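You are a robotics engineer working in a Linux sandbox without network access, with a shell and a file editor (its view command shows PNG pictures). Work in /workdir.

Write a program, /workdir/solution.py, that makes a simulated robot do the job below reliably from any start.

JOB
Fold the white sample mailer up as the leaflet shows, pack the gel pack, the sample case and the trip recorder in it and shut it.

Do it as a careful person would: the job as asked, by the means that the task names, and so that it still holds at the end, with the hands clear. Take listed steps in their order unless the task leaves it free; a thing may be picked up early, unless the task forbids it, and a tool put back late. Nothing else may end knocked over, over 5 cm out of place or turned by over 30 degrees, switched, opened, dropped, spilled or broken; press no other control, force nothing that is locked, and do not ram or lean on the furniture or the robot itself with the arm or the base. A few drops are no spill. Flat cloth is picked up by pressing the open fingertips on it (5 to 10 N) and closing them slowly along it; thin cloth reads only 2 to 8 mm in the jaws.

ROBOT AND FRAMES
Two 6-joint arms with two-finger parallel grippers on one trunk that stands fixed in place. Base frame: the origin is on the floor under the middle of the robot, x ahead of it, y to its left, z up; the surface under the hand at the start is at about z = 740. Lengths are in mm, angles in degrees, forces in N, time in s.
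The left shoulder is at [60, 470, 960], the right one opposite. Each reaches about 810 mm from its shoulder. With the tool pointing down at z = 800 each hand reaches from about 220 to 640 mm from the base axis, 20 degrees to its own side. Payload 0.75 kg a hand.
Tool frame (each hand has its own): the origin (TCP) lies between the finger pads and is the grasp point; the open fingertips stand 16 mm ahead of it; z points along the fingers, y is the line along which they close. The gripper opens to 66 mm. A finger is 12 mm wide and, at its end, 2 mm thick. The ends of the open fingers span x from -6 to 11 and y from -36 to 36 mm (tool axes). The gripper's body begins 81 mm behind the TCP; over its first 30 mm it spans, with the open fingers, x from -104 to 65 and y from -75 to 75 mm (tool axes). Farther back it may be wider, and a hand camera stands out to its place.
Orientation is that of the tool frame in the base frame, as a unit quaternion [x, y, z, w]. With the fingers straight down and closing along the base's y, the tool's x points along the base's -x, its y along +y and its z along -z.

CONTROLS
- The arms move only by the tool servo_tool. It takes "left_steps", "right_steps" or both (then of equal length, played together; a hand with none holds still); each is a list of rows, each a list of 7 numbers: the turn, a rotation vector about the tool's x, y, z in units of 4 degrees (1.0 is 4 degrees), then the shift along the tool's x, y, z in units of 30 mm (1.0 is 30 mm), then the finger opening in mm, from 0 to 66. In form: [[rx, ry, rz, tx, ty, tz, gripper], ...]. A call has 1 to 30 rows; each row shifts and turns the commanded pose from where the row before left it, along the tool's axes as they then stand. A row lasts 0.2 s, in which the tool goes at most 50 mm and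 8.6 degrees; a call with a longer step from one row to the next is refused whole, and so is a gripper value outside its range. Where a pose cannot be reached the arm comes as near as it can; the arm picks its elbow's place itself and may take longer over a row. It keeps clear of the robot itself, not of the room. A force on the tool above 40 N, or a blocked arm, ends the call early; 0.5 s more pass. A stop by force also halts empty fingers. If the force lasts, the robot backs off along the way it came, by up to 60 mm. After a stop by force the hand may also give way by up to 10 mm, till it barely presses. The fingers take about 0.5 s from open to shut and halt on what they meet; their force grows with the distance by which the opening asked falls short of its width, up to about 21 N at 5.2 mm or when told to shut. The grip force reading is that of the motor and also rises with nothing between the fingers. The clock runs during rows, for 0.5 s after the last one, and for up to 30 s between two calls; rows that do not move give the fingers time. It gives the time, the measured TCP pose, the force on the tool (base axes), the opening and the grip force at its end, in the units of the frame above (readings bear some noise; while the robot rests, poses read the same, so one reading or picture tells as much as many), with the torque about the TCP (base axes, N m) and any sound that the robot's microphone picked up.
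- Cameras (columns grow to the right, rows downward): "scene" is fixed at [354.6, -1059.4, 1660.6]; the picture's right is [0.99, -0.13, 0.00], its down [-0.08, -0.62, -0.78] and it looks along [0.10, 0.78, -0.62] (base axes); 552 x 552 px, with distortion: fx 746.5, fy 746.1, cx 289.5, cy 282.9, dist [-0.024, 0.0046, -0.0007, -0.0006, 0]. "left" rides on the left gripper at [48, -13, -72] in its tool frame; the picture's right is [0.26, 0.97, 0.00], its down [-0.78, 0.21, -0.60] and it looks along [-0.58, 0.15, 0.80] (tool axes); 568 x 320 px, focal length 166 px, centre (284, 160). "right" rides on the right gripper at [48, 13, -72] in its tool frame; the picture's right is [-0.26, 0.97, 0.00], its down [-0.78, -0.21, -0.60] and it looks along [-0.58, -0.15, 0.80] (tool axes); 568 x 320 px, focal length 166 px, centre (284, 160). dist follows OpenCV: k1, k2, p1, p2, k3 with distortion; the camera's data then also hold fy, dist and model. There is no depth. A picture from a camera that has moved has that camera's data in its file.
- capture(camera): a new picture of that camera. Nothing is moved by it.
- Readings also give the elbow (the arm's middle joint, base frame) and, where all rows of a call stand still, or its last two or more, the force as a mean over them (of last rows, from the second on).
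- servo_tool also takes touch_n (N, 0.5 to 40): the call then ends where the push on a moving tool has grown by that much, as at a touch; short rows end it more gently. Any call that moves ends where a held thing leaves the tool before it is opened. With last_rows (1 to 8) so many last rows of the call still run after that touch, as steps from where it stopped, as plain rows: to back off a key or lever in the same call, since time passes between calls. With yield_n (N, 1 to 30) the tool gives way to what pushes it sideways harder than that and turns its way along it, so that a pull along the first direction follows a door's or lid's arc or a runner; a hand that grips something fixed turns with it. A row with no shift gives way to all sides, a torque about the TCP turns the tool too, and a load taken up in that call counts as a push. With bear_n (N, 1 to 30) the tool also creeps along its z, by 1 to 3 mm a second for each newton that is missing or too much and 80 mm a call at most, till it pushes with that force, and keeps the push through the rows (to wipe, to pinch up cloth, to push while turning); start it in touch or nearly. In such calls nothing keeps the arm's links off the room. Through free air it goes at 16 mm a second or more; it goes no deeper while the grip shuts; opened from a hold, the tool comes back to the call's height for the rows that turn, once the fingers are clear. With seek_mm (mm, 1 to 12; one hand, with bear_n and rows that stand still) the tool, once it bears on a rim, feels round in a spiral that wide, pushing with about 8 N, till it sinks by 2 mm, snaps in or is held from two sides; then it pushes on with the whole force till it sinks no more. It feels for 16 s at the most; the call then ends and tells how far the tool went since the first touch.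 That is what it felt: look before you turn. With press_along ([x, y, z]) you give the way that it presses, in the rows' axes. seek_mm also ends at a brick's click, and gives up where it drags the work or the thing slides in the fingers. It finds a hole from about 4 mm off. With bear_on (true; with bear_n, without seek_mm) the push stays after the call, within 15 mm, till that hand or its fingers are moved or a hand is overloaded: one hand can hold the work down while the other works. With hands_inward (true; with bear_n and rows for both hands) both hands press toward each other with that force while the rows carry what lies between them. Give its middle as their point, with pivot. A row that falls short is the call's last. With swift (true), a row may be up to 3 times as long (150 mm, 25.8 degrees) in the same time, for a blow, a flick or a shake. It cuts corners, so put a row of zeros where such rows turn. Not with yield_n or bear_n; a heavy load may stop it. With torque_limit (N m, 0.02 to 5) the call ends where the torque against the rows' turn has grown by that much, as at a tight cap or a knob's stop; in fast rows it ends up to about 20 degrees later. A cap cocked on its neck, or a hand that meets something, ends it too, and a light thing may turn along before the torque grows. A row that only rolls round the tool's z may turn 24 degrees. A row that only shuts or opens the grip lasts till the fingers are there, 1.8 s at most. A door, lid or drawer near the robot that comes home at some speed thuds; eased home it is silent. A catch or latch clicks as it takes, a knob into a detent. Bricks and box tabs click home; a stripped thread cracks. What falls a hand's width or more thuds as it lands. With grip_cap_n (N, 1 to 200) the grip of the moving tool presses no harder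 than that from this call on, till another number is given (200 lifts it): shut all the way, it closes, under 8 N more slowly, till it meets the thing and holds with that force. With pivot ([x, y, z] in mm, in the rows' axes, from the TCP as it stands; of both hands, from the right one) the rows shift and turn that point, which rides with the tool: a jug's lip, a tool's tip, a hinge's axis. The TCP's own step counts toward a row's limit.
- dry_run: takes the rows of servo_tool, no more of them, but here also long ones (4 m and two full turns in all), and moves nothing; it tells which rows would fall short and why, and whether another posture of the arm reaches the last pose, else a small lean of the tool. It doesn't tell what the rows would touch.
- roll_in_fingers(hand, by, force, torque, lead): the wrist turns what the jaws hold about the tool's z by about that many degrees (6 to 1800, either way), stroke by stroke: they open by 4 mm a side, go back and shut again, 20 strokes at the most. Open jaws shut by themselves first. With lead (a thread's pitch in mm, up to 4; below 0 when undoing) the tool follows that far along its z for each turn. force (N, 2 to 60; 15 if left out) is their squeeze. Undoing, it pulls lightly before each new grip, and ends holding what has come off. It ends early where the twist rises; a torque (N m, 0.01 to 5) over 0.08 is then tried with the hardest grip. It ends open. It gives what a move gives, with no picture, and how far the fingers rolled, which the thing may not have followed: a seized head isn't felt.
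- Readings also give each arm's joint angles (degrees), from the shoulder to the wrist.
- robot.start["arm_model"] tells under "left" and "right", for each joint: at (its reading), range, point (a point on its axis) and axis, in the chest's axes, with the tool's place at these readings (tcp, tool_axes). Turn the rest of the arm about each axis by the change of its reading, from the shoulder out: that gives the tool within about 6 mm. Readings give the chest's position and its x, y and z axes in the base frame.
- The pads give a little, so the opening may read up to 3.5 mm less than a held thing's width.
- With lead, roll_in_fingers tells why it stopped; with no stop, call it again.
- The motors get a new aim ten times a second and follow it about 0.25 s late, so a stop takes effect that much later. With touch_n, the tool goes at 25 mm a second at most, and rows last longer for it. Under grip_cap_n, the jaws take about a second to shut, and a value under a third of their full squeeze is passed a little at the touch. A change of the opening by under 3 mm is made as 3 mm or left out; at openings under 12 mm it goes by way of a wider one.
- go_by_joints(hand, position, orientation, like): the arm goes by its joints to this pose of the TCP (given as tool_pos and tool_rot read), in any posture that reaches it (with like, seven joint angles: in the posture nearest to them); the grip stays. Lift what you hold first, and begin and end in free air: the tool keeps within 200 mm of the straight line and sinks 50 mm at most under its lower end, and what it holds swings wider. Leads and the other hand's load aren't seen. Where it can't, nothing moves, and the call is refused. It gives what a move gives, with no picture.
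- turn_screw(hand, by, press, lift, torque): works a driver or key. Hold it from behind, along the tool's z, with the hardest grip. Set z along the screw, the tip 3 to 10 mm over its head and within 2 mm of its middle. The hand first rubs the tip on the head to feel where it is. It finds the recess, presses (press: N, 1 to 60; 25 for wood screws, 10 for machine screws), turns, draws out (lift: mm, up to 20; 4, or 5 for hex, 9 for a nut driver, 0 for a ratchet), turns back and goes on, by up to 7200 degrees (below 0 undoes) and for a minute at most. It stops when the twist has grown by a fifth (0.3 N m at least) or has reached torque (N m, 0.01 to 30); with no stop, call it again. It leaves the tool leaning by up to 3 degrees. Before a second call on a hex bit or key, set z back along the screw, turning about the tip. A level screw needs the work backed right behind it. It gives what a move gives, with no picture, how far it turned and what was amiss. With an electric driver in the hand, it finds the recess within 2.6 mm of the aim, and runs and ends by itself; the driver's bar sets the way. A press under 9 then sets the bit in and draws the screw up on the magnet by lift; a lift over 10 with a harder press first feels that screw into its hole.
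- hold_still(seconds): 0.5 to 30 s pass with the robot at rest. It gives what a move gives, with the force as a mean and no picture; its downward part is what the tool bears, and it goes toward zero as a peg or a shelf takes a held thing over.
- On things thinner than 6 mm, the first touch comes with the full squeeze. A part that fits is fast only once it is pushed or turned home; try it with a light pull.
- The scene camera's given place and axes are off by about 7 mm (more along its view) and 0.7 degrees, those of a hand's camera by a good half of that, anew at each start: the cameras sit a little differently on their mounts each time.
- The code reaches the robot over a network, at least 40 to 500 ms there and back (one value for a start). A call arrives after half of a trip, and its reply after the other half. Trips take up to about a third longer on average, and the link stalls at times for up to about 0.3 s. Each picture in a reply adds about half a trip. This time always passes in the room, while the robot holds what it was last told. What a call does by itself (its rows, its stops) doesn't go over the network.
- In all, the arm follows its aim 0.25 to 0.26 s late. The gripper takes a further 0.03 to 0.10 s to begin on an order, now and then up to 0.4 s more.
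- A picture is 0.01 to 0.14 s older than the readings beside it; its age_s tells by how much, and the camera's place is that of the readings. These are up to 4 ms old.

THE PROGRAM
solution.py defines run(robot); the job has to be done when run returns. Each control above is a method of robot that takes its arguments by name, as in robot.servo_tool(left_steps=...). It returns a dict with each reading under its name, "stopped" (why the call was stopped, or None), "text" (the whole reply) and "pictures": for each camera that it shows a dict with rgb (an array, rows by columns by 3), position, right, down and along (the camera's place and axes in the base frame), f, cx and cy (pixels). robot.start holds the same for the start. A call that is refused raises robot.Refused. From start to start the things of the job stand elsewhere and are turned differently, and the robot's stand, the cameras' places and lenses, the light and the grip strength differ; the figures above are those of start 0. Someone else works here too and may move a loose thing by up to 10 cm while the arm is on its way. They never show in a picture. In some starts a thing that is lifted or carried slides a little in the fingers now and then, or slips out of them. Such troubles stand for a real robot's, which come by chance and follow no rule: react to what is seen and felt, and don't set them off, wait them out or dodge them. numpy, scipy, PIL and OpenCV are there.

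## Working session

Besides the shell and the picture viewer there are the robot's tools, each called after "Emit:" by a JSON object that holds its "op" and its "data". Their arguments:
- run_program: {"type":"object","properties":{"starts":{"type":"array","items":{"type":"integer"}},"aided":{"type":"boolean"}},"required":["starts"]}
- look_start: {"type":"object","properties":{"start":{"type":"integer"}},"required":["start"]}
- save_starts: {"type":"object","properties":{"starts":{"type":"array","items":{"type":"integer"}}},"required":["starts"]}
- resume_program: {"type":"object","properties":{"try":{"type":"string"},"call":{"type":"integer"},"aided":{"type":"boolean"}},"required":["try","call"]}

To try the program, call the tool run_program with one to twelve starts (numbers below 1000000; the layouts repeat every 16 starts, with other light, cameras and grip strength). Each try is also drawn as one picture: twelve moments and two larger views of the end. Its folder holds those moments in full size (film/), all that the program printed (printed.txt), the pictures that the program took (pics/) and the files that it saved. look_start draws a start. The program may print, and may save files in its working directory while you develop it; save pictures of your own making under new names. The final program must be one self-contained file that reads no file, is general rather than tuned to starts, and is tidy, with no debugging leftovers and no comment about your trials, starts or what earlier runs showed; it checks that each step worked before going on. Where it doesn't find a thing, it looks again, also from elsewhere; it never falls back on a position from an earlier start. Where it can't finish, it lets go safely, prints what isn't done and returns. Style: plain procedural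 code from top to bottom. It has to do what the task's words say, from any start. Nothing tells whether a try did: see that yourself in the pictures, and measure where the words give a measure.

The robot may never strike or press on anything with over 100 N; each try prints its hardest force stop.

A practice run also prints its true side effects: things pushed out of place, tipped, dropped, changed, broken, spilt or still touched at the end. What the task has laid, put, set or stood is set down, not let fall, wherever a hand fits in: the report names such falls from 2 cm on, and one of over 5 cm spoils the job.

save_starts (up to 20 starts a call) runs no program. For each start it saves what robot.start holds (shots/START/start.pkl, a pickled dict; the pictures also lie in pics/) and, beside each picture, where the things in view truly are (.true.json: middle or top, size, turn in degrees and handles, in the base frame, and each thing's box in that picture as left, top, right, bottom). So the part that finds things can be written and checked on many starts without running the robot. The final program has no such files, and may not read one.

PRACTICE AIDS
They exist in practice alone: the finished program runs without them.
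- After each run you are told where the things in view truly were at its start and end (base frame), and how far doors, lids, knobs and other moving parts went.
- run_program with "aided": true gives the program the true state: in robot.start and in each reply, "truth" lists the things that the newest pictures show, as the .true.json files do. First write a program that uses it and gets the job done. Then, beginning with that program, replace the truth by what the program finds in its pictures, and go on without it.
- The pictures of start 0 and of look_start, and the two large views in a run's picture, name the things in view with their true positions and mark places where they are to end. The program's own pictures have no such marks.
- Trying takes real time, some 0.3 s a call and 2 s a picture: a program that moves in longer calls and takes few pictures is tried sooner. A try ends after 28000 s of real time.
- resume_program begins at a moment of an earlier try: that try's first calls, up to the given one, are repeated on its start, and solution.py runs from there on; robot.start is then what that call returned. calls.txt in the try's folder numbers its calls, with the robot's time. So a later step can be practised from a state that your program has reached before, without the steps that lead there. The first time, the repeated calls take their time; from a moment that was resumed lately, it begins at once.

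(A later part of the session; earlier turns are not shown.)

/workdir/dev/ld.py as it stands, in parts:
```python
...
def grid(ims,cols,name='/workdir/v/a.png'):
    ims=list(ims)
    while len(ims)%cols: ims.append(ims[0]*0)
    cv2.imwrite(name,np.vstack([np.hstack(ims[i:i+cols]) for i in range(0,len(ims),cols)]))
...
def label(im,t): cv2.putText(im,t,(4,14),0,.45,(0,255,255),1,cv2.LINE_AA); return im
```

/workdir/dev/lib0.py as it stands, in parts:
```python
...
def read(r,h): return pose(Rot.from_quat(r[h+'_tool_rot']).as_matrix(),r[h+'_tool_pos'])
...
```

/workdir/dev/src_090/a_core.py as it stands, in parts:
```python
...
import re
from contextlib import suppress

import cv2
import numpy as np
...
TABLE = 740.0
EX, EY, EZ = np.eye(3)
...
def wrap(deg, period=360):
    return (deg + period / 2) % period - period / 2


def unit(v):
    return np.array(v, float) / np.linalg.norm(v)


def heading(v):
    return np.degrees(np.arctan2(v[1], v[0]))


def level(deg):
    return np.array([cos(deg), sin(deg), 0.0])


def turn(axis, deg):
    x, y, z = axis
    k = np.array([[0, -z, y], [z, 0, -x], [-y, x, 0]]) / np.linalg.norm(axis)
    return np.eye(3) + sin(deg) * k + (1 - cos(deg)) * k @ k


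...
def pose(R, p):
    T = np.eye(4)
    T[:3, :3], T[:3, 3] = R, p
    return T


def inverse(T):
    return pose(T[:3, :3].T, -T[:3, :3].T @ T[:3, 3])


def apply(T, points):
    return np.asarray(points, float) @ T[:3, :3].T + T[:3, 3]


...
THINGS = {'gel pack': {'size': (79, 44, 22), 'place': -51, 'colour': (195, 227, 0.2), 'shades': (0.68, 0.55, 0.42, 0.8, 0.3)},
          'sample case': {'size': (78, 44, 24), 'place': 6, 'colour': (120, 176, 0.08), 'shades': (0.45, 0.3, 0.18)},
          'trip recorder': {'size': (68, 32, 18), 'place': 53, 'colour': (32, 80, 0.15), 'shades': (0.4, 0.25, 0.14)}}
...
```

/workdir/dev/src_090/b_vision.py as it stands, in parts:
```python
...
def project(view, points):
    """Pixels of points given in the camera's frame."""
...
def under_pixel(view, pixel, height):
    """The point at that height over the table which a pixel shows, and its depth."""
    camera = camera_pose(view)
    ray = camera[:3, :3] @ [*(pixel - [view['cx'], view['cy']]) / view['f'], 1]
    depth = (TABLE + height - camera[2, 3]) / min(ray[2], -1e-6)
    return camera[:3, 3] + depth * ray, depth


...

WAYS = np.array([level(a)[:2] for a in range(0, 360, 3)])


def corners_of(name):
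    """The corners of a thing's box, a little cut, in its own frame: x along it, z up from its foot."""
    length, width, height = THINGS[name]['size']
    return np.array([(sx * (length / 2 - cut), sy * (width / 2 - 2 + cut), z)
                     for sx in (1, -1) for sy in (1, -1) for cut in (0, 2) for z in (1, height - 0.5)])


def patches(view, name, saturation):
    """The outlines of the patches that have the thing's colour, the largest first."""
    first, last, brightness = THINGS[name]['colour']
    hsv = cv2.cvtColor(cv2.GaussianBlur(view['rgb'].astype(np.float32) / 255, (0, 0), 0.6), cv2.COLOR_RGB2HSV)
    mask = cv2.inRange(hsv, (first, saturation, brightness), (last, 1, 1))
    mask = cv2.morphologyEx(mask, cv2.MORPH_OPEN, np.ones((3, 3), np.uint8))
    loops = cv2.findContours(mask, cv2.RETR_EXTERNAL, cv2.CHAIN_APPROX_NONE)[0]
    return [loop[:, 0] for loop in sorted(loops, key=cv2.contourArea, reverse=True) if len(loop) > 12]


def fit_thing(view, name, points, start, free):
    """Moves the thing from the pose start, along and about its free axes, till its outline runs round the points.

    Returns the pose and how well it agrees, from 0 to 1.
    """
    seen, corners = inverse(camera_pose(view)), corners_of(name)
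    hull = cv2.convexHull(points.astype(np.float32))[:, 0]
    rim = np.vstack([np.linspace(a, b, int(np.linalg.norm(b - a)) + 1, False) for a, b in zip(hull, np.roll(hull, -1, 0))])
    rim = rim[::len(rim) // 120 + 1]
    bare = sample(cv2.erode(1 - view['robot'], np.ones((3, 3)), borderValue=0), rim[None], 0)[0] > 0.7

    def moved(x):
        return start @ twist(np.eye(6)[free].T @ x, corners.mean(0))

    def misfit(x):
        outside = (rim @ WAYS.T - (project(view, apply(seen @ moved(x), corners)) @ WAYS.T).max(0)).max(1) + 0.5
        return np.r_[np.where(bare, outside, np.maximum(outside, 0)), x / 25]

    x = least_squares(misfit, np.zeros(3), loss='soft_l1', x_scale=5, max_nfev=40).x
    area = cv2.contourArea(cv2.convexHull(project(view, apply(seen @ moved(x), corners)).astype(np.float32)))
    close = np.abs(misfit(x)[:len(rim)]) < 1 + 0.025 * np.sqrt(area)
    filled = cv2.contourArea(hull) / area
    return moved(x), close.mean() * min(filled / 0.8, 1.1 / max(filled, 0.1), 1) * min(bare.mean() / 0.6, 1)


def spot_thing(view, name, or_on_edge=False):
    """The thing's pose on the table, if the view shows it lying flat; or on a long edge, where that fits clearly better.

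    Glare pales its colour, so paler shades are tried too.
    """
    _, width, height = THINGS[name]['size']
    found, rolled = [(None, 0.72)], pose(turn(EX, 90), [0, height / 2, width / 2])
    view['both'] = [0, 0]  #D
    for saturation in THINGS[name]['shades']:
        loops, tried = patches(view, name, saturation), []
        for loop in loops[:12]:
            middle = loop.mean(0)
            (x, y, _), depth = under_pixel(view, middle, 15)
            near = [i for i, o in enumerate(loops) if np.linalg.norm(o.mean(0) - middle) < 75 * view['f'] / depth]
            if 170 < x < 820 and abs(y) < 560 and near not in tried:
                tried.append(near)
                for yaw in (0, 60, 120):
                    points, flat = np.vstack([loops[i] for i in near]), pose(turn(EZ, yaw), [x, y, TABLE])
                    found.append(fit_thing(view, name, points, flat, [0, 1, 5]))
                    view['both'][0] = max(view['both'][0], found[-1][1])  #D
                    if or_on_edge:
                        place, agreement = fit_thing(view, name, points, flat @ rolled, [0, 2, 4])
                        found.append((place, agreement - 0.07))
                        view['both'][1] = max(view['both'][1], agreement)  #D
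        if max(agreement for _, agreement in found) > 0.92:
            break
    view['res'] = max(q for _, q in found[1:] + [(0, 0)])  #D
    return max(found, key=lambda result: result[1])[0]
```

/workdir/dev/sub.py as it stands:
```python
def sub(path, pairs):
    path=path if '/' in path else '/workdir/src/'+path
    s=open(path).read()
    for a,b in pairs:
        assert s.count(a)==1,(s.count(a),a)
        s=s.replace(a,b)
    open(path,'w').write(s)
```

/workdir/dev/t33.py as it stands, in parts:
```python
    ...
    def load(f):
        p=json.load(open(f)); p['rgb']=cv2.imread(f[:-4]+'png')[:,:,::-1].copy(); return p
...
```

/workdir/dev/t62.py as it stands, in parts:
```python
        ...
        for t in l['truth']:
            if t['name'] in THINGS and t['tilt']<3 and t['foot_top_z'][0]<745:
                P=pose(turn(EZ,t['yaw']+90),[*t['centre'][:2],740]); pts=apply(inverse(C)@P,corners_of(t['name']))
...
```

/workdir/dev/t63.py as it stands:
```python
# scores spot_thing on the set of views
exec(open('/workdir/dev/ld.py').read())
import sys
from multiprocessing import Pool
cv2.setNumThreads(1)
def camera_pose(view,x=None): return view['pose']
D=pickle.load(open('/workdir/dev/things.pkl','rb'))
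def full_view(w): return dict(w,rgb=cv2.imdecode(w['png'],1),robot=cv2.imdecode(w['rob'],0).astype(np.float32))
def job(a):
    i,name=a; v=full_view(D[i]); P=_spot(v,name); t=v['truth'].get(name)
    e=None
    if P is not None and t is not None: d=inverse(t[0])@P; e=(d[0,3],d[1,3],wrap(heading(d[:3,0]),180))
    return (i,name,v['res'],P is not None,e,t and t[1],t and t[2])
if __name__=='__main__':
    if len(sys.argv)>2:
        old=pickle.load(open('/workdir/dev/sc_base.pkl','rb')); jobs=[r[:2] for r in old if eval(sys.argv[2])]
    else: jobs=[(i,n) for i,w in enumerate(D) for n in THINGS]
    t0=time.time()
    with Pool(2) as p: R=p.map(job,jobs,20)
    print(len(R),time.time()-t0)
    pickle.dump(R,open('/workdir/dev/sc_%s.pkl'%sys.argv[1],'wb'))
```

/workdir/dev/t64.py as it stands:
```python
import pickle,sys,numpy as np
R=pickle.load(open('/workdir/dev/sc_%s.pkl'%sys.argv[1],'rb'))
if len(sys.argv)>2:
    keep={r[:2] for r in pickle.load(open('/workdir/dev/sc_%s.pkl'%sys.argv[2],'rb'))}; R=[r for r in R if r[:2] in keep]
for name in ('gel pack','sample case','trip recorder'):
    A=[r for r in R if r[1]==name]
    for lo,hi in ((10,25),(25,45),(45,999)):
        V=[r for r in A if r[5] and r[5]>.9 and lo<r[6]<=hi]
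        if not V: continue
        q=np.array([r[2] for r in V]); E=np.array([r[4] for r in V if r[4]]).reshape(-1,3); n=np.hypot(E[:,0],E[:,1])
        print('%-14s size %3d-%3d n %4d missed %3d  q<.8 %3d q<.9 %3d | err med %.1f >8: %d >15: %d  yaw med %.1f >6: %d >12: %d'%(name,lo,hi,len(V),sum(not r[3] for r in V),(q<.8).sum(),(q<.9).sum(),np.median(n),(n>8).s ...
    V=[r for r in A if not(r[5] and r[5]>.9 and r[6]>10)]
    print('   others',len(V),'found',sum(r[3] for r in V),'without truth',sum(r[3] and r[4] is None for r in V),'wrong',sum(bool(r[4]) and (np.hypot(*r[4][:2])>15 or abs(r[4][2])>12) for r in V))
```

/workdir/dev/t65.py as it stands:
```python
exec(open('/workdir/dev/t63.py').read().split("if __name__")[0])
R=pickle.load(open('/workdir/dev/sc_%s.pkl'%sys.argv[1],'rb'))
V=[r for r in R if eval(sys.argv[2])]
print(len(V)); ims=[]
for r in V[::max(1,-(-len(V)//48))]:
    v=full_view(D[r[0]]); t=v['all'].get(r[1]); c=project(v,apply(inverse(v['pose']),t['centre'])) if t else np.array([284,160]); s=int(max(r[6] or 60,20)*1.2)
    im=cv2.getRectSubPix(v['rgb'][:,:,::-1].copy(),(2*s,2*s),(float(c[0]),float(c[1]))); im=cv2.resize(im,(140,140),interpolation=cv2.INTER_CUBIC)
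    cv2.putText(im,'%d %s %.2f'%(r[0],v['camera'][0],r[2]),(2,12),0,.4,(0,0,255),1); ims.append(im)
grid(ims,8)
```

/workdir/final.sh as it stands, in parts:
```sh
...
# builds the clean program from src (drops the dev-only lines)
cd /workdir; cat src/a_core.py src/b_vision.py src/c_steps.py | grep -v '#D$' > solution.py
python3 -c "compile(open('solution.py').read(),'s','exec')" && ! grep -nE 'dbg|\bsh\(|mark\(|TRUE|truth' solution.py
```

View /workdir/v/a.png

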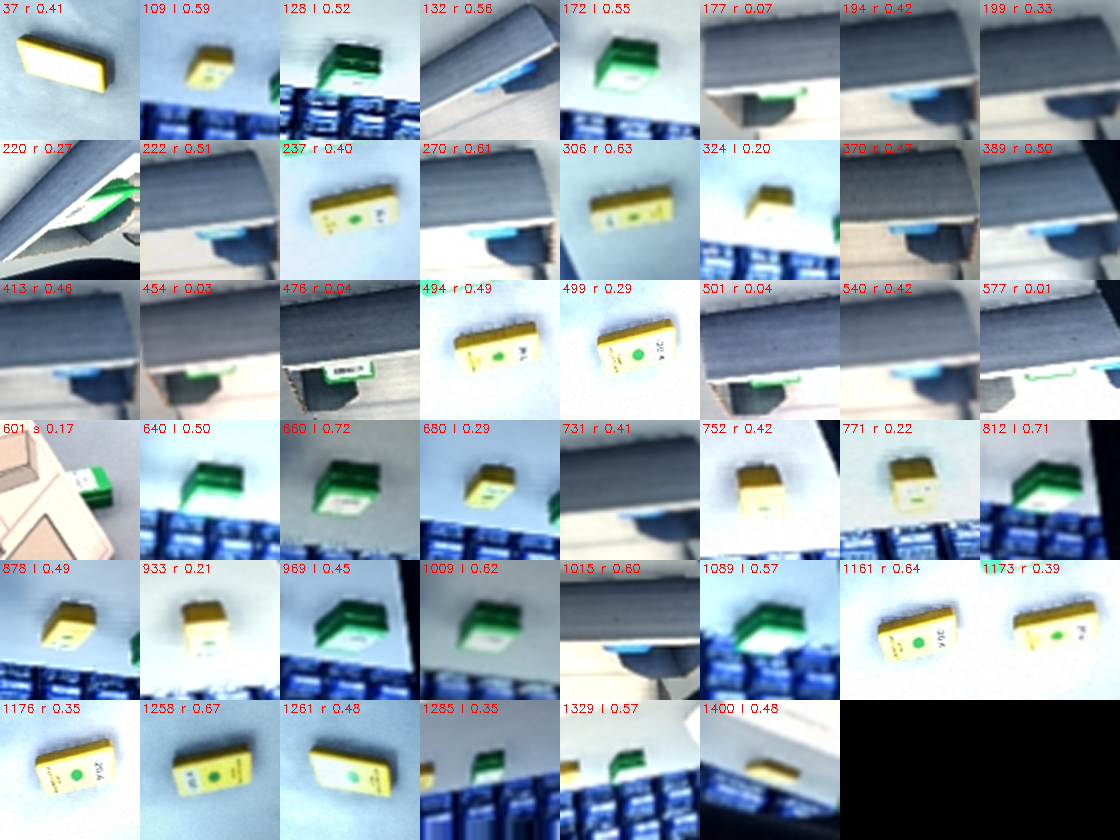

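```bash
cd /workdir && cat > dev/p60.py <<'EOF'
exec(open('dev/sub.py').read())
sub('b_vision.py',[
('''def fit_thing(view, name, points, start, free):''',
'''def with_pale_rim(view, points):
    """Adds to a patch's points the outline of what, close by, is tinted like it rather than like the table."""
    tint = np.log(cv2.GaussianBlur(view['rgb'].astype(np.float32), (0, 0), 0.6) + 25)
    tint -= tint.mean(2, keepdims=True)
    around = cv2.fillConvexPoly(np.ones(tint.shape[:2], np.uint8), cv2.convexHull(points), 0)
    far = cv2.distanceTransform(around, cv2.DIST_L2, 3) / max(np.ptp(points, axis=0))
    table = np.median(tint[(far > 0.3) & (far < 0.5)], 0)
    own = np.median(tint[points[:, 1], points[:, 0]], 0) - table
    mask = ((tint - table) @ own > SHARE * own @ own) & (far < 0.4) & (view['robot'] == 0)
    loops = cv2.findContours(mask.astype(np.uint8), cv2.RETR_EXTERNAL, cv2.CHAIN_APPROX_NONE)[0]
    return np.vstack([points] + [loop[:, 0] for loop in loops if not around[loop[:, 0, 1], loop[:, 0, 0]].all()])


def fit_thing(view, name, points, start, free):'''),
('''    for saturation in THINGS[name]['shades']:
        loops, tried = patches(view, name, saturation), []
''','''    shades = THINGS[name]['shades']
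    for saturation, widen in [(shade, False) for shade in shades] + [(shades[0], True)]:
        loops, tried = patches(view, name, saturation), []
'''),
('''                for yaw in (0, 60, 120):
                    points, flat = np.vstack([loops[i] for i in near]), pose(turn(EZ, yaw), [x, y, TABLE])
''','''                points = np.vstack([loops[i] for i in near])
                points = with_pale_rim(view, points) if widen else points
                for yaw in (0, 60, 120):
                    flat = pose(turn(EZ, yaw), [x, y, TABLE])
'''),
('''WAYS = np.array(''','''SHARE = float(__import__('os').environ.get('SHARE', 0.4))
WAYS = np.array('''),
])
EOF
python3 dev/p60.py && for s in 0.25 0.4; do SHARE=$s python3 dev/t63.py g$s "r[2]<=0.92 and r[2]>0.2 and r[5] and r[5]>.9 and r[6]>20"; python3 dev/t64.py g$s; done; echo base; python3 dev/t64.py base g0.4
```

```text
124 35.37607431411743
gel pack       size  10- 25 n   30 missed  30  q<.8  30 q<.9  30 | err med nan >8: 0 >15: 0  yaw med nan >6: 0 >12: 0
gel pack       size  25- 45 n   12 missed   7  q<.8   7 q<.9   7 | err med 4.3 >8: 1 >15: 0  yaw med 0.9 >6: 0 >12: 0
gel pack       size  45-999 n   24 missed   1  q<.8   3 q<.9  13 | err med 4.1 >8: 1 >15: 1  yaw med 1.2 >6: 0 >12: 0
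   others 0 found 0 without truth 0 wrong 0
sample case    size  10- 25 n    4 missed   0  q<.8   0 q<.9   0 | err med 3.0 >8: 1 >15: 0  yaw med 2.0 >6: 0 >12: 0
sample case    size  25- 45 n    4 missed   1  q<.8   1 q<.9   1 | err med 4.9 >8: 1 >15: 0  yaw med 1.1 >6: 1 >12: 0
sample case    size  45-999 n    3 missed   2  q<.8   2 q<.9   2 | err med 5.6 >8: 0 >15: 0  yaw med 0.6 >6: 0 >12: 0
   others 0 found 0 without truth 0 wrong 0
trip recorder  size  10- 25 n   10 missed   1  q<.8   1 q<.9   3 | err med 4.5 >8: 0 >15: 0  yaw med 0.9 >6: 2 >12: 0
trip recorder  size  25- 45 n   33 missed   6  q<.8   6 q<.9   9 | err med 3.6 >8: 1 >15: 0  yaw med 0.8 >6: 0 >12: 0
trip recorder  size  45-999 n    4 missed   0  q<.8   0 q<.9   0 | err med 2.0 >8: 0 >15: 0  yaw med 1.9 >6: 0 >12: 0
   others 0 found 0 without truth 0 wrong 0
124 34.51508593559265
gel pack       size  10- 25 n   30 missed  30  q<.8  30 q<.9  30 | err med nan >8: 0 >15: 0  yaw med nan >6: 0 >12: 0
gel pack       size  25- 45 n   12 missed   6  q<.8   7 q<.9   7 | err med 4.8 >8: 1 >15: 0  yaw med 0.6 >6: 0 >12: 0
gel pack       size  45-999 n   24 missed   1  q<.8   2 q<.9   9 | err med 3.7 >8: 1 >15: 1  yaw med 1.4 >6: 0 >12: 0
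   others 0 found 0 without truth 0 wrong 0
sample case    size  10- 25 n    4 missed   0  q<.8   0 q<.9   0 | err med 3.3 >8: 1 >15: 0  yaw med 0.9 >6: 1 >12: 0
sample case    size  25- 45 n    4 missed   1  q<.8   1 q<.9   2 | err med 4.7 >8: 1 >15: 1  yaw med 0.5 >6: 0 >12: 0
sample case    size  45-999 n    3 missed   3  q<.8   3 q<.9   3 | err med nan >8: 0 >15: 0  yaw med nan >6: 0 >12: 0
   others 0 found 0 without truth 0 wrong 0
trip recorder  size  10- 25 n   10 missed   2  q<.8   2 q<.9   6 | err med 5.3 >8: 1 >15: 0  yaw med 0.9 >6: 0 >12: 0
trip recorder  size  25- 45 n   33 missed   9  q<.8  12 q<.9  14 | err med 3.6 >8: 1 >15: 0  yaw med 1.5 >6: 2 >12: 0
trip recorder  size  45-999 n    4 missed   0  q<.8   0 q<.9   1 | err med 2.1 >8: 0 >15: 0  yaw med 2.0 >6: 0 >12: 0
   others 0 found 0 without truth 0 wrong 0
base
gel pack       size  10- 25 n   30 missed  30  q<.8  30 q<.9  30 | err med nan >8: 0 >15: 0  yaw med nan >6: 0 >12: 0
gel pack       size  25- 45 n   12 missed   7  q<.8   7 q<.9  12 | err med 5.8 >8: 1 >15: 0  yaw med 2.0 >6: 1 >12: 0
gel pack       size  45-999 n   24 missed   1  q<.8   3 q<.9  20 | err med 4.6 >8: 3 >15: 1  yaw med 1.7 >6: 0 >12: 0
   others 0 found 0 without truth 0 wrong 0
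sample case    size  10- 25 n    4 missed   0  q<.8   0 q<.9   4 | err med 4.2 >8: 1 >15: 0  yaw med 3.4 >6: 1 >12: 1
sample case    size  25- 45 n    4 missed   1  q<.8   1 q<.9   4 | err med 5.6 >8: 1 >15: 1  yaw med 0.6 >6: 1 >12: 0
sample case    size  45-999 n    3 missed   3  q<.8   3 q<.9   3 | err med nan >8: 0 >15: 0  yaw med nan >6: 0 >12: 0
   others 0 found 0 without truth 0 wrong 0
trip recorder  size  10- 25 n   10 missed   2  q<.8   3 q<.9   9 | err med 5.3 >8: 0 >15: 0  yaw med 1.3 >6: 0 >12: 0
trip recorder  size  25- 45 n   33 missed  14  q<.8  17 q<.9  26 | err med 3.6 >8: 1 >15: 0  yaw med 3.7 >6: 4 >12: 1
trip recorder  size  45-999 n    4 missed   0  q<.8   1 q<.9   2 | err med 2.2 >8: 0 >15: 0  yaw med 2.3 >6: 1 >12: 0
   others 0 found 0 without truth 0 wrong 0
numpy/_core/fromnumeric.py:3860: RuntimeWarning: Mean of empty slice.
  return _methods._mean(a, axis=axis, dtype=dtype,
numpy/_core/_methods.py:144: RuntimeWarning: invalid value encountered in scalar divide
  ret = ret.dtype.type(ret / rcount)
numpy/_core/fromnumeric.py:3860: RuntimeWarning: Mean of empty slice.
  return _methods._mean(a, axis=axis, dtype=dtype,
numpy/_core/_methods.py:144: RuntimeWarning: invalid value encountered in scalar divide
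  ret = ret.dtype.type(ret / rcount)
numpy/_core/fromnumeric.py:3860: RuntimeWarning: Mean of empty slice.
  return _methods._mean(a, axis=axis, dtype=dtype,
numpy/_core/_methods.py:144: RuntimeWarning: invalid value encountered in scalar divide
  ret = ret.dtype.type(ret / rcount)
```

```bash
cd /workdir && SHARE=0.3 python3 dev/t63.py g0.3 "r[2]<=0.92 and r[2]>0.2 and r[5] and r[5]>.9 and r[6]>20"; python3 dev/t64.py g0.3 2>/dev/null | grep -v others; python3 dev/t65.py g0.25 "r[2]<0.9 and r[6]>25"
```

```text
124 34.61727571487427
gel pack       size  10- 25 n   30 missed  30  q<.8  30 q<.9  30 | err med nan >8: 0 >15: 0  yaw med nan >6: 0 >12: 0
gel pack       size  25- 45 n   12 missed   6  q<.8   7 q<.9   7 | err med 5.0 >8: 2 >15: 0  yaw med 0.9 >6: 0 >12: 0
gel pack       size  45-999 n   24 missed   1  q<.8   3 q<.9  12 | err med 4.1 >8: 1 >15: 1  yaw med 1.2 >6: 0 >12: 0
sample case    size  10- 25 n    4 missed   0  q<.8   0 q<.9   0 | err med 2.8 >8: 1 >15: 0  yaw med 3.4 >6: 0 >12: 0
sample case    size  25- 45 n    4 missed   1  q<.8   1 q<.9   2 | err med 4.8 >8: 1 >15: 0  yaw med 0.6 >6: 0 >12: 0
sample case    size  45-999 n    3 missed   3  q<.8   3 q<.9   3 | err med nan >8: 0 >15: 0  yaw med nan >6: 0 >12: 0
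trip recorder  size  10- 25 n   10 missed   1  q<.8   1 q<.9   4 | err med 4.6 >8: 0 >15: 0  yaw med 1.4 >6: 0 >12: 0
trip recorder  size  25- 45 n   33 missed   8  q<.8   9 q<.9   9 | err med 3.5 >8: 1 >15: 0  yaw med 1.4 >6: 0 >12: 0
trip recorder  size  45-999 n    4 missed   0  q<.8   0 q<.9   1 | err med 2.0 >8: 0 >15: 0  yaw med 2.5 >6: 0 >12: 0
32
```

View /workdir/v/a.png

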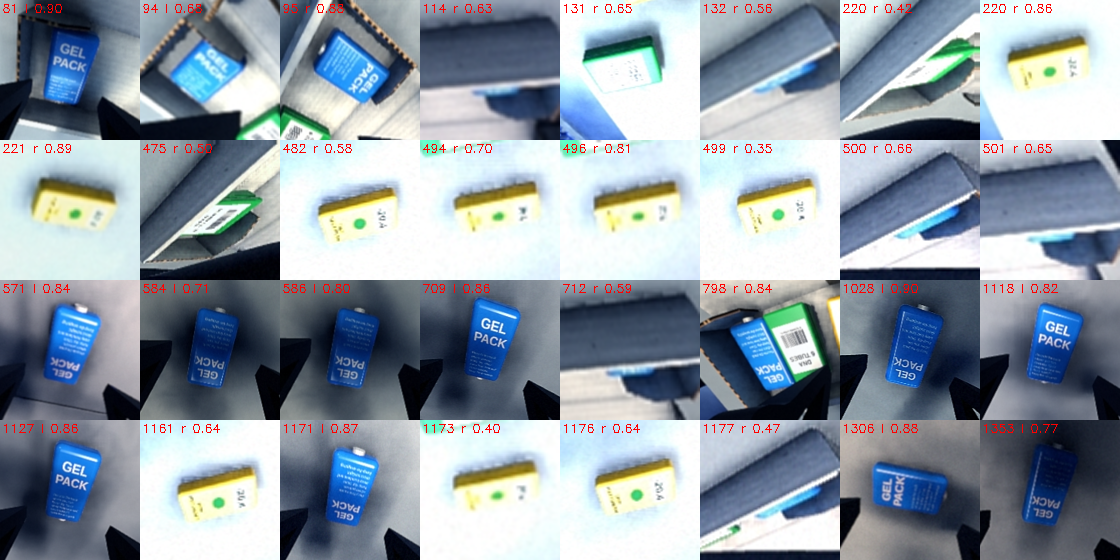

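```bash
cd /workdir && cat > dev/t66.py <<'EOF'
exec(open('/workdir/dev/t63.py').read().split("if __name__")[0])
names=dict(g='gel pack',s='sample case',t='trip recorder'); ims=[]
for a in sys.argv[1:]:
    name=names[a[0]]; i=int(a[1:]); v=full_view(D[i]); t=v['truth'][name]
    c=project(v,apply(inverse(v['pose']),v['all'][name]['centre'])).astype(int); s=int(t[2]*1.1); k=280/(2*s)
    pad=cv2.copyMakeBorder(v['rgb'][:,:,::-1],200,200,200,200,0)
    im=cv2.resize(pad[c[1]-s+200:c[1]+s+200,c[0]-s+200:c[0]+s+200],(280,280),interpolation=cv2.INTER_NEAREST)
    f=lambda l:((l-(c-s)+.5)*k).astype(np.int32)[:,None]
    sh_=THINGS[name]['shades']
    cv2.drawContours(im,[f(l) for l in patches(v,name,sh_[0])],-1,(0,0,255),1)
    cv2.drawContours(im,[f(l) for l in patches(v,name,min(sh_))],-1,(255,0,255),1)
    L=[l for l in patches(v,name,sh_[0]) if np.linalg.norm(l.mean(0)-c)<s]
    if L: cv2.drawContours(im,[cv2.convexHull(f(with_pale_rim(v,np.vstack(L))))],-1,(0,160,0),1)
    _spot(v,name); cv2.putText(im,'%s %.2f'%(a,v['res']),(2,12),0,.45,(0,0,255),1); ims.append(im); print(a,v['id'],v['tag'],c)
grid(ims,4)
EOF
SHARE=0.25 python3 dev/t66.py t482 t494 t499 t1161 t1173 t1176 t1258 t1261 g584 g586 g1353 s131
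```

```text
t482 ('066_start9', 39) look_at<find_thing<set_aside [278  73]
t494 ('066_start9', 420) look_at<find_thing<pack [286 120]
t499 ('066_start9', 446) look_at<find_thing<pack [273  70]
t1161 ('079_start9', 39) look_at<find_thing<set_aside [278  73]
t1173 ('079_start9', 382) look_at<find_thing<pack [285 121]
t1176 ('079_start9', 402) look_at<find_thing<pack [273  70]
t1258 ('091_start159', 81) look_at<find_thing<set_aside [281  81]
t1261 ('091_start159', 87) look_at<find_thing<set_aside [186  48]
g584 ('070_start110', 41) pick<set_aside<clear_table [285 111]
g586 ('070_start110', 45) pick<set_aside<clear_table [284 113]
g1353 ('091_start174', 88) look_at [295  93]
s131 ('061_start1', 416) look_at<find_thing<pack [234  75]
```

View /workdir/v/a.png

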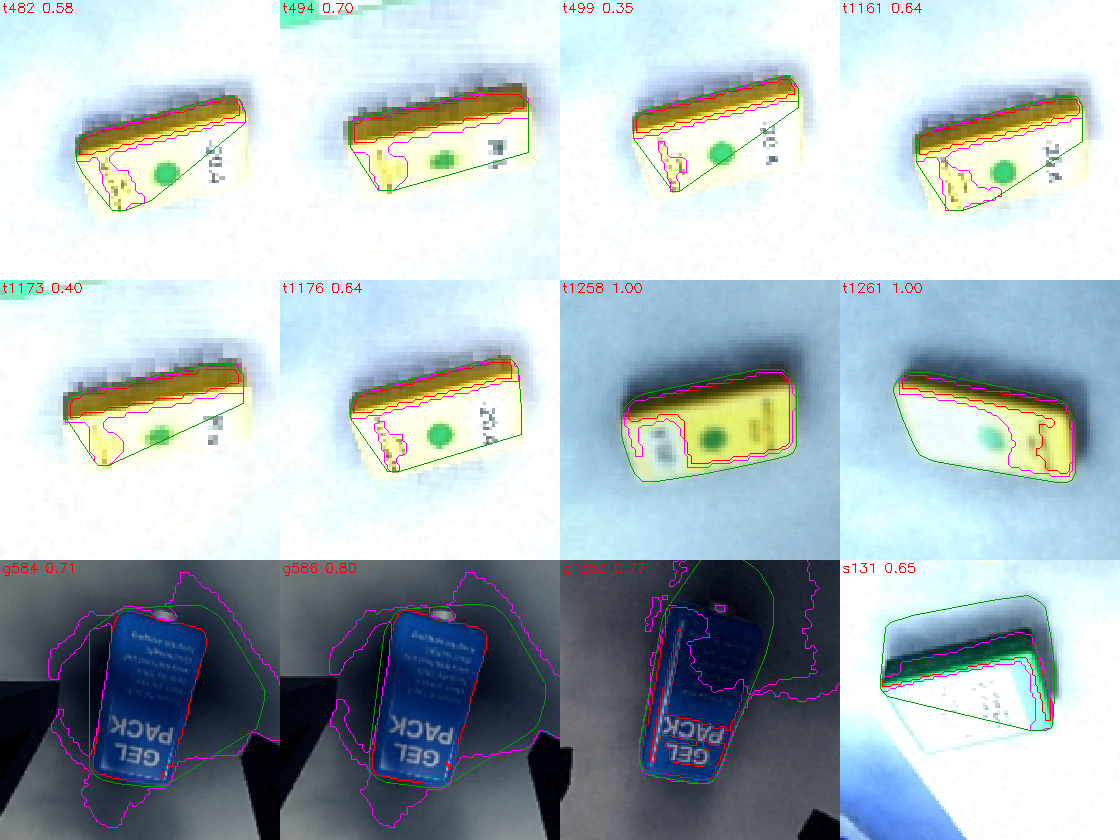

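```bash
cd /workdir && cat > dev/t67.py <<'EOF'
exec(open('/workdir/dev/t63.py').read().split("if __name__")[0])
names=dict(g='gel pack',s='sample case',t='trip recorder'); ims=[]
for a in sys.argv[1:]:
    name=names[a[0]]; i=int(a[1:]); v=full_view(D[i]); t=v['truth'][name]
    im=(255*(v['rgb'][:,:,::-1]/255.)**0.6).astype(np.uint8); im[v['robot']>0,2]=120
    im=cv2.resize(im,None,fx=2,fy=2)
    c=project(v,apply(inverse(v['pose']),v['all'][name]['centre'])).astype(int)
    L=[l for l in patches(v,name,THINGS[name]['shades'][0]) if np.linalg.norm(l.mean(0)-c)<t[2]]
    P,q=fit_thing(v,name,np.vstack(L),t[0],[0,1,5])
    cv2.drawContours(im,[(l*2)[:,None] for l in L],-1,(0,0,255),1)
    cv2.drawContours(im,[cv2.convexHull((project(v,apply(inverse(v['pose'])@P,corners_of(name)))*2).astype(np.int32))],-1,(0,255,0),1)
    ims.append(label(im[40:400,380:760].copy(),'%s %.2f'%(a,q)))
grid(ims,3)
EOF
python3 dev/t67.py g584 g586 g1353 g1118 g571 g709
```

```text
(no output)
```

View /workdir/v/a.png

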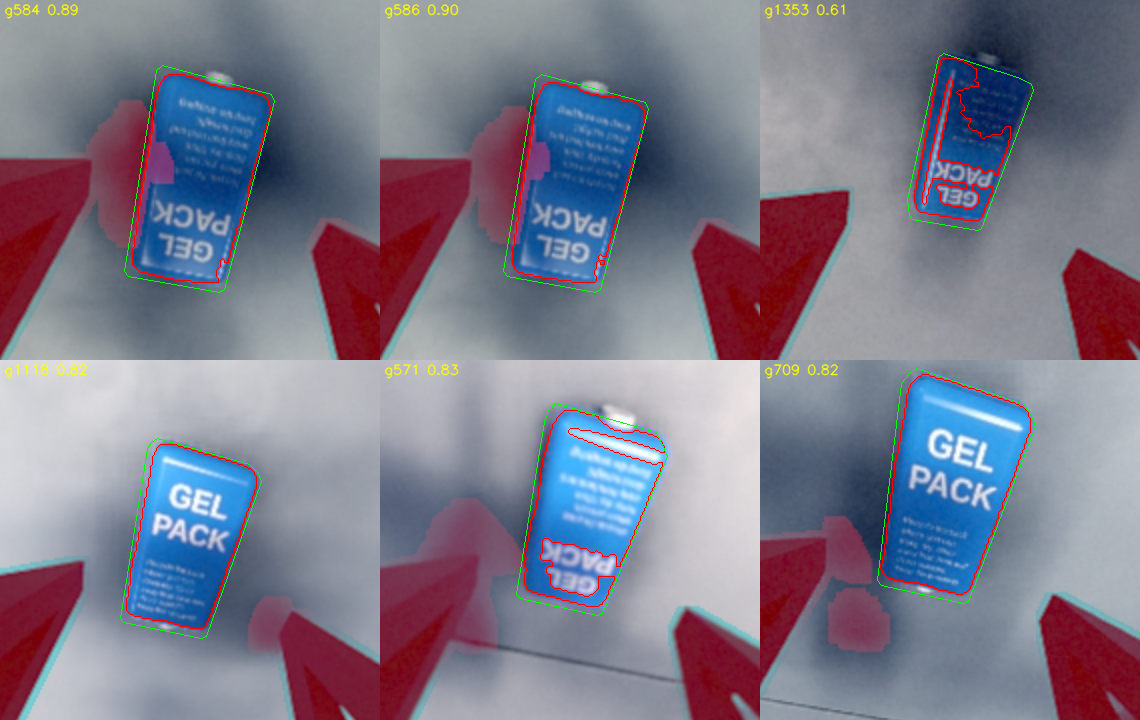

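```bash
cd /workdir && cat > dev/t68.py <<'EOF'
exec(open('/workdir/dev/t63.py').read().split("if __name__")[0])
R=pickle.load(open('/workdir/dev/sc_base.pkl','rb'))
old=corners_of
def rounded(name,r):
    l,w,h=THINGS[name]['size']
    ways=np.array([unit(np.array(d)+1e-9) for d in ((1,0,0),(0,1,0),(0,0,1),(1,1,0),(1,0,1),(0,1,1),(1,1,1))])
    return np.vstack([np.array([sx,sy,sz])*(np.array([l,w,h])/2-r+r*ways)+[0,0,h/2] for sx in(1,-1) for sy in(1,-1) for sz in(1,-1)])
for name in THINGS:
    V=[r for r in R if r[1]==name and r[5] and r[5]>.95 and r[6]>30 and r[3] and r[4] and D[r[0]]['all'][name]['foot_top_z'][0]<741][::6]
    data=[]
    for r in V:
        v=full_view(D[r[0]]); t=v['truth'][name]; c=project(v,apply(inverse(v['pose']),v['all'][name]['centre']))
        L=[l for l in patches(v,name,THINGS[name]['shades'][1]) if np.linalg.norm(l.mean(0)-c)<t[2]*.7]
        if L: data.append((dict(v,png=None),np.vstack(L),t[0]))
    for rad in (None,2,4,6,8):
        corners_of=old if rad is None else (lambda n:rounded(n,rad))
        F=[(fit_thing(v,name,p,T,[0,1,5]),T) for v,p,T in data]; q=np.array([f[0][1] for f in F]); d=np.array([(f[0][0][:2,3]-f[1][:2,3]) for f in F]); y=np.array([wrap(heading((inverse(f[1])@f[0][0])[:3,0]),180) for f in F])
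        print(name,len(F),rad,'q mean %.3f p10 %.2f'%(q.mean(),np.percentile(q,10)),'bias',np.median(d,0),'yaw %.2f'%np.abs(y).mean())
EOF
python3 dev/t68.py
```

```text
gel pack 54 None q mean 0.924 p10 0.78 bias [-0.2 -0.1] yaw 1.33
gel pack 54 2 q mean 0.959 p10 0.91 bias [-0.4 -0.1] yaw 1.22
gel pack 54 4 q mean 0.979 p10 0.98 bias [-1.  -0.4] yaw 0.88
gel pack 54 6 q mean 0.971 p10 0.96 bias [-1.3 -0.4] yaw 0.65
gel pack 54 8 q mean 0.918 p10 0.70 bias [-1.7 -0.4] yaw 0.92
sample case 69 None q mean 1.000 p10 1.00 bias [-0.3 -0.2] yaw 0.58
sample case 69 2 q mean 1.000 p10 1.00 bias [-0.1 -0.3] yaw 0.60
sample case 69 4 q mean 0.998 p10 1.00 bias [-0.4 -0.3] yaw 0.68
sample case 69 6 q mean 0.938 p10 0.82 bias [-0.8 -0.4] yaw 0.93
sample case 69 8 q mean 0.677 p10 0.53 bias [-1.5 -0.6] yaw 1.36
trip recorder 68 None q mean 0.963 p10 0.87 bias [-0.6  0.1] yaw 0.86
trip recorder 68 2 q mean 0.976 p10 0.92 bias [-0.6  0.2] yaw 0.78
trip recorder 68 4 q mean 0.990 p10 1.00 bias [-0.6  0.1] yaw 0.68
trip recorder 68 6 q mean 0.971 p10 0.88 bias [-0.5  0.1] yaw 0.95
trip recorder 68 8 q mean 0.756 p10 0.50 bias [-0.8  0. ] yaw 1.37
```

```bash
cd /workdir && cat > dev/p61.py <<'EOF'
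exec(open('dev/sub.py').read())
s=open('src/b_vision.py').read()
a=s.index("SHARE = float("); 
s=s[:a]+'''WAYS = np.array([level(a)[:2] for a in range(0, 360, 3)])
ROUNDING = 4


def corners_of(name):
    """Points on the rounded corners of a thing's box, in its own frame: x along it, z up from its foot."""
    half = np.array(THINGS[name]['size']) / 2
    corner = [half + ROUNDING * (unit(way) - 1) for way in product((0, 1), repeat=3) if any(way)]
    return np.vstack([np.multiply(corner, signs) for signs in product((1, -1), repeat=3)]) + half[2] * EZ


'''+s[s.index("def patches("):]
a,b=s.index("def with_pale_rim("),s.index("def fit_thing(")
s=s[:a]+'''def groups_of(view, name, saturation, within):
    """For each patch of the thing's colour over the table, its rim and those of the patches within so many mm."""
    loops, groups = patches(view, name, saturation), {}
    for loop in loops[:12]:
        middle = loop.mean(0)
        (x, y, _), depth = under_pixel(view, middle, 15)
        if 170 < x < 820 and abs(y) < 560:
            near = [i for i, o in enumerate(loops) if np.linalg.norm(o.mean(0) - middle) < within * view['f'] / depth]
            groups[tuple(near)] = np.vstack([loops[i] for i in near])
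    return list(groups.values())


def widened(view, points, share):
    """Adds to a patch's rim that of what joins it and is tinted like it, against the table, by at least that share."""
    tint = np.log(cv2.GaussianBlur(view['rgb'].astype(np.float32), (0, 0), 0.6) + 25)
    tint -= tint.mean(2, keepdims=True)
    around = cv2.fillConvexPoly(np.ones(tint.shape[:2], np.uint8), cv2.convexHull(points), 0)
    far = cv2.distanceTransform(around, cv2.DIST_L2, 3) / max(np.ptp(points, axis=0))
    table = np.median(tint[(far > min(0.3, far.max() / 2)) & (far < 0.5)], 0)
    own = np.median(tint[points[:, 1], points[:, 0]], 0) - table
    mask = ((tint - table) @ own > share * own @ own) & (far < 0.45) & (view['robot'] == 0)
    loops = cv2.findContours(mask.astype(np.uint8), cv2.RETR_EXTERNAL, cv2.CHAIN_APPROX_NONE)[0]
    return np.vstack([points] + [loop[:, 0] for loop in loops if not around[loop[:, 0, 1], loop[:, 0, 0]].all()])


def outlines(view, name):
    """Lists of point sets that may be the thing's outline. Glare pales its colour, so later lists take in paler parts."""
    shades = THINGS[name]['shades']
    for saturation in shades:
        yield groups_of(view, name, saturation, 75)
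    yield groups_of(view, name, shades[0], 1)
    for share in (0.25, 0.07):
        yield [widened(view, points, share) for points in groups_of(view, name, shades[0], 75)]


'''+s[b:]
a=s.index("def spot_thing(")
s=s[:a]+'''def spot_thing(view, name, or_on_edge=False):
    """The thing's pose on the table, if the view shows it lying flat; or on a long edge, where that fits clearly better."""
    _, width, height = THINGS[name]['size']
    found, rolled = [(None, 0.72)], pose(turn(EX, 90), [0, height / 2, width / 2])
    view['both'] = [0, 0]  #D
    for groups in outlines(view, name):
        for points, yaw in product(groups, (0, 60, 120)):
            flat = pose(turn(EZ, yaw), under_pixel(view, points.mean(0), 15)[0] - 15 * EZ)
            found.append(fit_thing(view, name, points, flat, [0, 1, 5]))
            view['both'][0] = max(view['both'][0], found[-1][1])  #D
            if or_on_edge:
                place, agreement = fit_thing(view, name, points, flat @ rolled, [0, 2, 4])
                found.append((place, agreement - 0.07))
                view['both'][1] = max(view['both'][1], agreement)  #D
        if max(agreement for _, agreement in found) > 0.92:
            break
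    view['res'] = max(q for _, q in found[1:] + [(0, 0)])  #D
    return max(found, key=lambda result: result[1])[0]
'''
open('src/b_vision.py','w').write(s)
sub('a_core.py',[("from contextlib import suppress\n","from contextlib import suppress\nfrom itertools import product\n")])
EOF
python3 dev/p61.py && python3 dev/t63.py n1 "r[2]<=0.92 and r[2]>0.2 and r[5] and r[5]>.9 and r[6]>20"; python3 dev/t64.py n1 2>/dev/null | grep -v others; (nohup python3 dev/t63.py full1 > /tmp/full1.txt 2>&1 &)
```

```text
124 35.380428075790405
gel pack       size  10- 25 n   30 missed  29  q<.8  30 q<.9  30 | err med 399.4 >8: 1 >15: 1  yaw med 0.8 >6: 0 >12: 0
gel pack       size  25- 45 n   12 missed   7  q<.8   7 q<.9   7 | err med 4.5 >8: 1 >15: 0  yaw med 1.9 >6: 0 >12: 0
gel pack       size  45-999 n   24 missed   0  q<.8   1 q<.9   4 | err med 3.8 >8: 2 >15: 1  yaw med 0.7 >6: 0 >12: 0
sample case    size  10- 25 n    4 missed   0  q<.8   0 q<.9   1 | err med 4.1 >8: 1 >15: 0  yaw med 6.2 >6: 2 >12: 0
sample case    size  25- 45 n    4 missed   1  q<.8   1 q<.9   1 | err med 6.7 >8: 1 >15: 0  yaw med 6.5 >6: 2 >12: 1
sample case    size  45-999 n    3 missed   2  q<.8   2 q<.9   2 | err med 5.7 >8: 0 >15: 0  yaw med 0.6 >6: 0 >12: 0
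trip recorder  size  10- 25 n   10 missed   1  q<.8   1 q<.9   1 | err med 4.2 >8: 1 >15: 0  yaw med 1.4 >6: 0 >12: 0
trip recorder  size  25- 45 n   33 missed   0  q<.8   0 q<.9   0 | err med 4.2 >8: 3 >15: 0  yaw med 1.1 >6: 1 >12: 0
trip recorder  size  45-999 n    4 missed   0  q<.8   0 q<.9   0 | err med 1.9 >8: 0 >15: 0  yaw med 0.9 >6: 0 >12: 0
```

```bash
cd /workdir && for i in $(seq 57); do [ -s /tmp/full1.txt ] && [ -f dev/sc_full1.pkl ] && break; sleep 10; done; cat /tmp/full1.txt; python3 dev/t64.py full1
```

```text
4308 443.4489448070526
gel pack       size  10- 25 n   70 missed  29  q<.8  30 q<.9  31 | err med 10.0 >8: 24 >15: 10  yaw med 3.3 >6: 16 >12: 8
gel pack       size  25- 45 n  157 missed   7  q<.8   7 q<.9   7 | err med 3.9 >8: 11 >15: 0  yaw med 0.9 >6: 2 >12: 0
gel pack       size  45-999 n  221 missed   0  q<.8   1 q<.9   4 | err med 3.9 >8: 10 >15: 1  yaw med 0.8 >6: 0 >12: 0
   others 988 found 259 without truth 0 wrong 45
sample case    size  10- 25 n   95 missed  25  q<.8  30 q<.9  44 | err med 4.7 >8: 16 >15: 5  yaw med 2.9 >6: 15 >12: 6
sample case    size  25- 45 n  135 missed   4  q<.8   4 q<.9   4 | err med 3.9 >8: 13 >15: 2  yaw med 0.9 >6: 3 >12: 1
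sample case    size  45-999 n  311 missed   2  q<.8   2 q<.9   2 | err med 3.8 >8: 25 >15: 0  yaw med 0.5 >6: 0 >12: 0
   others 895 found 212 without truth 0 wrong 21
trip recorder  size  10- 25 n  148 missed  20  q<.8  26 q<.9  32 | err med 5.3 >8: 34 >15: 2  yaw med 1.7 >6: 14 >12: 5
trip recorder  size  25- 45 n  302 missed   0  q<.8   0 q<.9   0 | err med 3.9 >8: 24 >15: 0  yaw med 0.8 >6: 4 >12: 0
trip recorder  size  45-999 n  155 missed   0  q<.8   0 q<.9   0 | err med 3.5 >8: 9 >15: 0  yaw med 0.4 >6: 0 >12: 0
   others 831 found 163 without truth 9 wrong 20
```

```bash
cd /workdir && cat > dev/t69.py <<'EOF'
exec(open('/workdir/dev/t63.py').read().split("if __name__")[0])
B={r[:2]:r for r in pickle.load(open('/workdir/dev/sc_base.pkl','rb'))}
R=pickle.load(open('/workdir/dev/sc_%s.pkl'%sys.argv[1],'rb'))
bad=lambda r: r[3] and (r[4] is None or np.hypot(*r[4][:2])>25 or abs(r[4][2])>15)
print('bad before',sum(bad(r) for r in B.values()),'now',sum(bool(bad(r)) for r in R))
for r in R:
    w=D[r[0]]
    if bad(r) and (not bad(B[r[:2]]) or r[4] is None or np.hypot(*r[4][:2])>60): print(r[0],r[1][:4],w['camera'],w['tag'][:32],'q%.2f'%r[2],'was %.2f'%B[r[:2]][2],r[4] and np.array(r[4]),r[5] and '%.2f %d'%r[5:7], w['all'].get(r[1],{}).get('tilt'))
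EOF
python3 dev/t69.py full1
```

```text
bad before 67 now 80
40 samp scene clear_table q0.75 was 0.28 [ 23.3 -23.9  87.6] 0.88 47 0
76 gel  right find_thing<pack q0.73 was 0.76 [1004.3  284.7   35.9] 0.0 0
86 trip left find_thing<pack q0.98 was 0.89 [ 582.  -423.9  -38.1] 0.0 0
117 trip left look_at<find_thing<set_aside q0.92 was 0.94 [-0.8  5.5 24.6] 0.75 29 0
176 samp right look_at<find_thing<pack q0.75 was 0.24 [ 64.6 -14.6 -31. ] 0.75 42 0
224 gel  scene clear_table q0.82 was 0.89 [39.4 89.4 79.1] 0.12 29 0
277 trip left look_at<find_thing<set_aside q0.80 was 0.83 [385.2 -17.7  43. ] 0.0 0
281 gel  right look_at<find_thing<set_aside q0.96 was 0.95 [  51.7 -194.8  -17.3] 0.0 0
283 gel  right look_at<find_thing<set_aside q0.77 was 0.80 [ 949.3 -181.1   -0.1] 0.0 0
324 samp left pack<attempt<run q0.85 was 0.70 [ 26.6   6.1 -33.4] 1.00 19 0
326 gel  right pick<pack<attempt q0.72 was 0.90 [343.5 262.3  14.5] 0.0 0
359 trip left look_at<find_thing<set_aside q0.89 was 0.89 [-209.7 -425.8  -57.9] 0.0 0
374 gel  right look_at<find_thing<clear_table q0.91 was 0.84 [ 3.5  6.7 18. ] 0.50 22 0
387 samp left pack<attempt<run q0.75 was 0.51 [-21.4 -13.1 -71.5] 1.00 19 0
393 samp right pack<attempt<run q0.77 was 0.62 [ 14.1  11.4 -47.1] 0.38 80 0
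408 trip left pack<attempt<run q0.77 was 0.58 [ -5.3  -2.9 -18.9] 0.44 13 0
412 samp right look_at<find_thing<pack q0.73 was 0.25 [ 66.1 -14.9 -30.1] 0.75 42 0
416 trip left look_at<find_thing<clear_table q1.00 was 1.00 [165.8 468.9  50.1] 0.0 0
427 trip right look_at<find_thing<set_aside q0.95 was 1.00 [ 2.6 -0.5 15. ] 1.00 18 0
474 gel  right pick<pack<attempt q0.79 was 0.78 [104.8  36.1  64.1] 0.88 24 0
476 gel  right pick<pack<attempt q0.90 was 0.86 [88.8 23.6 41.6] 0.62 30 0
483 gel  right look_at<find_thing<set_aside q0.72 was 0.67 [  6.7 -57.  -78.1] 0.50 27 0
504 trip left look_at<find_thing<clear_table q1.00 was 1.00 [-476.3   91.4  -26.6] 0.94 19 0
534 trip right pick<set_aside<clear_table q0.75 was 0.77 [502.9  27.2 -34.1] 0.0 0
542 gel  right pick<pack<attempt q0.73 was 0.69 [-393.5  -67.9    0.8] 1.00 22 0
550 samp right look_at<find_thing<set_aside q0.97 was 0.22 [ 24.2 -13.8 -82.9] 0.50 77 0
654 trip left look_at<find_thing<set_aside q0.80 was 0.82 [-578.7  271.7   -7.9] 0.0 0
660 trip left pack<attempt<run q0.77 was 0.52 [ 16.   -2.4 -17.3] 0.44 14 0
676 trip right pick<set_aside<clear_table q0.73 was 0.68 [400.6 -79.3  15.9] 0.0 0
693 gel  right pick<set_aside<clear_table q0.83 was 0.80 [694.  -40.2 -61.2] 0.06 22 0
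719 gel  right pick<set_aside<clear_table q1.00 was 0.96 [ -1.5  -2.8 -15.2] 1.00 20 0
729 samp left pack<attempt<run q0.74 was 0.59 [  2.3 -19.6 -28.6] 1.00 18 0
757 gel  right look_at<find_thing<set_aside q0.84 was 0.80 [ 28.1 597.7  62.7] 0.0 0
774 samp right pack<attempt<run q0.73 was 0.68 [ 17.7 -15.9  46.1] 0.50 70 0
779 samp right look_at<find_thing<set_aside q1.00 was 0.22 [ 21.2 -21.2 -82.6] 0.50 73 0
840 gel  left pack<attempt<run q0.93 was 0.92 [524.6 300.   75.6] 0.75 67 0
859 samp left pack<attempt<run q0.86 was 0.58 [  2.   11.4 -17.1] 1.00 19 0
863 gel  right look_at<find_thing<pack q0.74 was 0.71 [ -50.1 -122.8  -27. ] 0.0 0
874 gel  right pick<set_aside<clear_table q0.99 was 0.81 [-677.1 -186.9   59.2] 0.0 0
898 samp left pack<attempt<run q0.89 was 0.19 [12.7  4.4 16.2] 0.75 18 0
904 gel  right pack<attempt<run q0.93 was 0.91 [ 81.6 107.1  78.8] 0.62 68 0
917 trip left look_at<find_thing<clear_table q1.00 was 1.00 [-476.3   90.8  -28. ] 0.88 19 0
919 gel  right look_at<find_thing<set_aside q0.76 was 0.70 [576.1 127.3  10.5] 0.0 0
930 samp left pack<attempt<run q0.78 was 0.71 [-18.6  -2.2 -21.6] 0.75 19 0
963 trip right look_at<find_thing<set_aside q0.74 was 0.70 [ 634.9 -314.8   -2.7] 0.0 0
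982 trip left look_at<find_thing<set_aside q0.86 was 0.79 [-403.7  303.8    5.3] 0.0 0
1112 gel  right look_at<find_thing<pack q0.72 was 0.66 [ -49.8 -121.4  -26.4] 0.0 0
1122 gel  right look_at<find_thing<set_aside q0.73 was 0.59 [910.2 -80.1   5.1] 0.0 0
1124 gel  right pick<set_aside<clear_table q0.83 was 0.56 [542.6 315.2 -37.5] 0.12 25 0
1129 gel  right look_at<find_thing<pack q0.74 was 0.79 [-249.6 -473.4   36.4] 0.25 68 0
1145 samp right look_at<find_thing<set_aside q0.83 was 0.71 [ 2.2 -8.9 15.4] 0.50 31 0
1195 gel  left look_at<find_thing<tip_up q0.77 was 0.39 [ 90.4 361.  -82. ] 0.0 0
1219 trip right look_at<find_thing<set_aside q0.73 was 0.59 None None 90
1220 trip right look_at<find_thing<set_aside q0.81 was 0.91 None None 90
1223 trip right look_at<find_thing<set_aside q0.79 was 0.64 None None 90
1224 trip right look_at<find_thing<set_aside q0.84 was 0.91 None None 90
1226 trip right look_again<stroke_thing<lay_flat q0.89 was 0.86 None None 90
1227 trip right look_at<find_thing<set_aside q0.74 was 0.56 None None 90
1228 trip right look_at<find_thing<set_aside q0.92 was 0.94 None None 90
1230 trip right look_again<stroke_thing<lay_flat q0.93 was 0.93 None None 90
1233 trip right look_again<stroke_thing<lay_flat q0.83 was 0.87 None None 90
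1267 trip left look_at<find_thing<set_aside q0.79 was 0.47 [-7.9  7.2 21.5] 1.00 18 0
1283 trip left look_at q0.98 was 0.50 [19.3  6.8 16.1] 1.00 11 0
1291 gel  right look_at q0.83 was 0.42 [17.8 -3.6 22.8] 1.00 14 0
1327 trip left look_at q0.76 was 0.68 [-50.6 -14.9  26.8] 0.25 9 0
1353 samp left look_at q0.77 was 0.57 [ 2.8 -4.  26.5] 0.88 13 0
1412 samp left look_at<find_thing<clear_table q0.75 was 0.67 [ 5.4 -4.1 21.8] 0.50 25 0
1427 samp left look_at q0.90 was 0.37 [-0.3 -0.3 26.3] 1.00 11 0
1433 gel  right look_at q0.78 was 0.72 [907.2  12.2  89.9] 0.0 0
```

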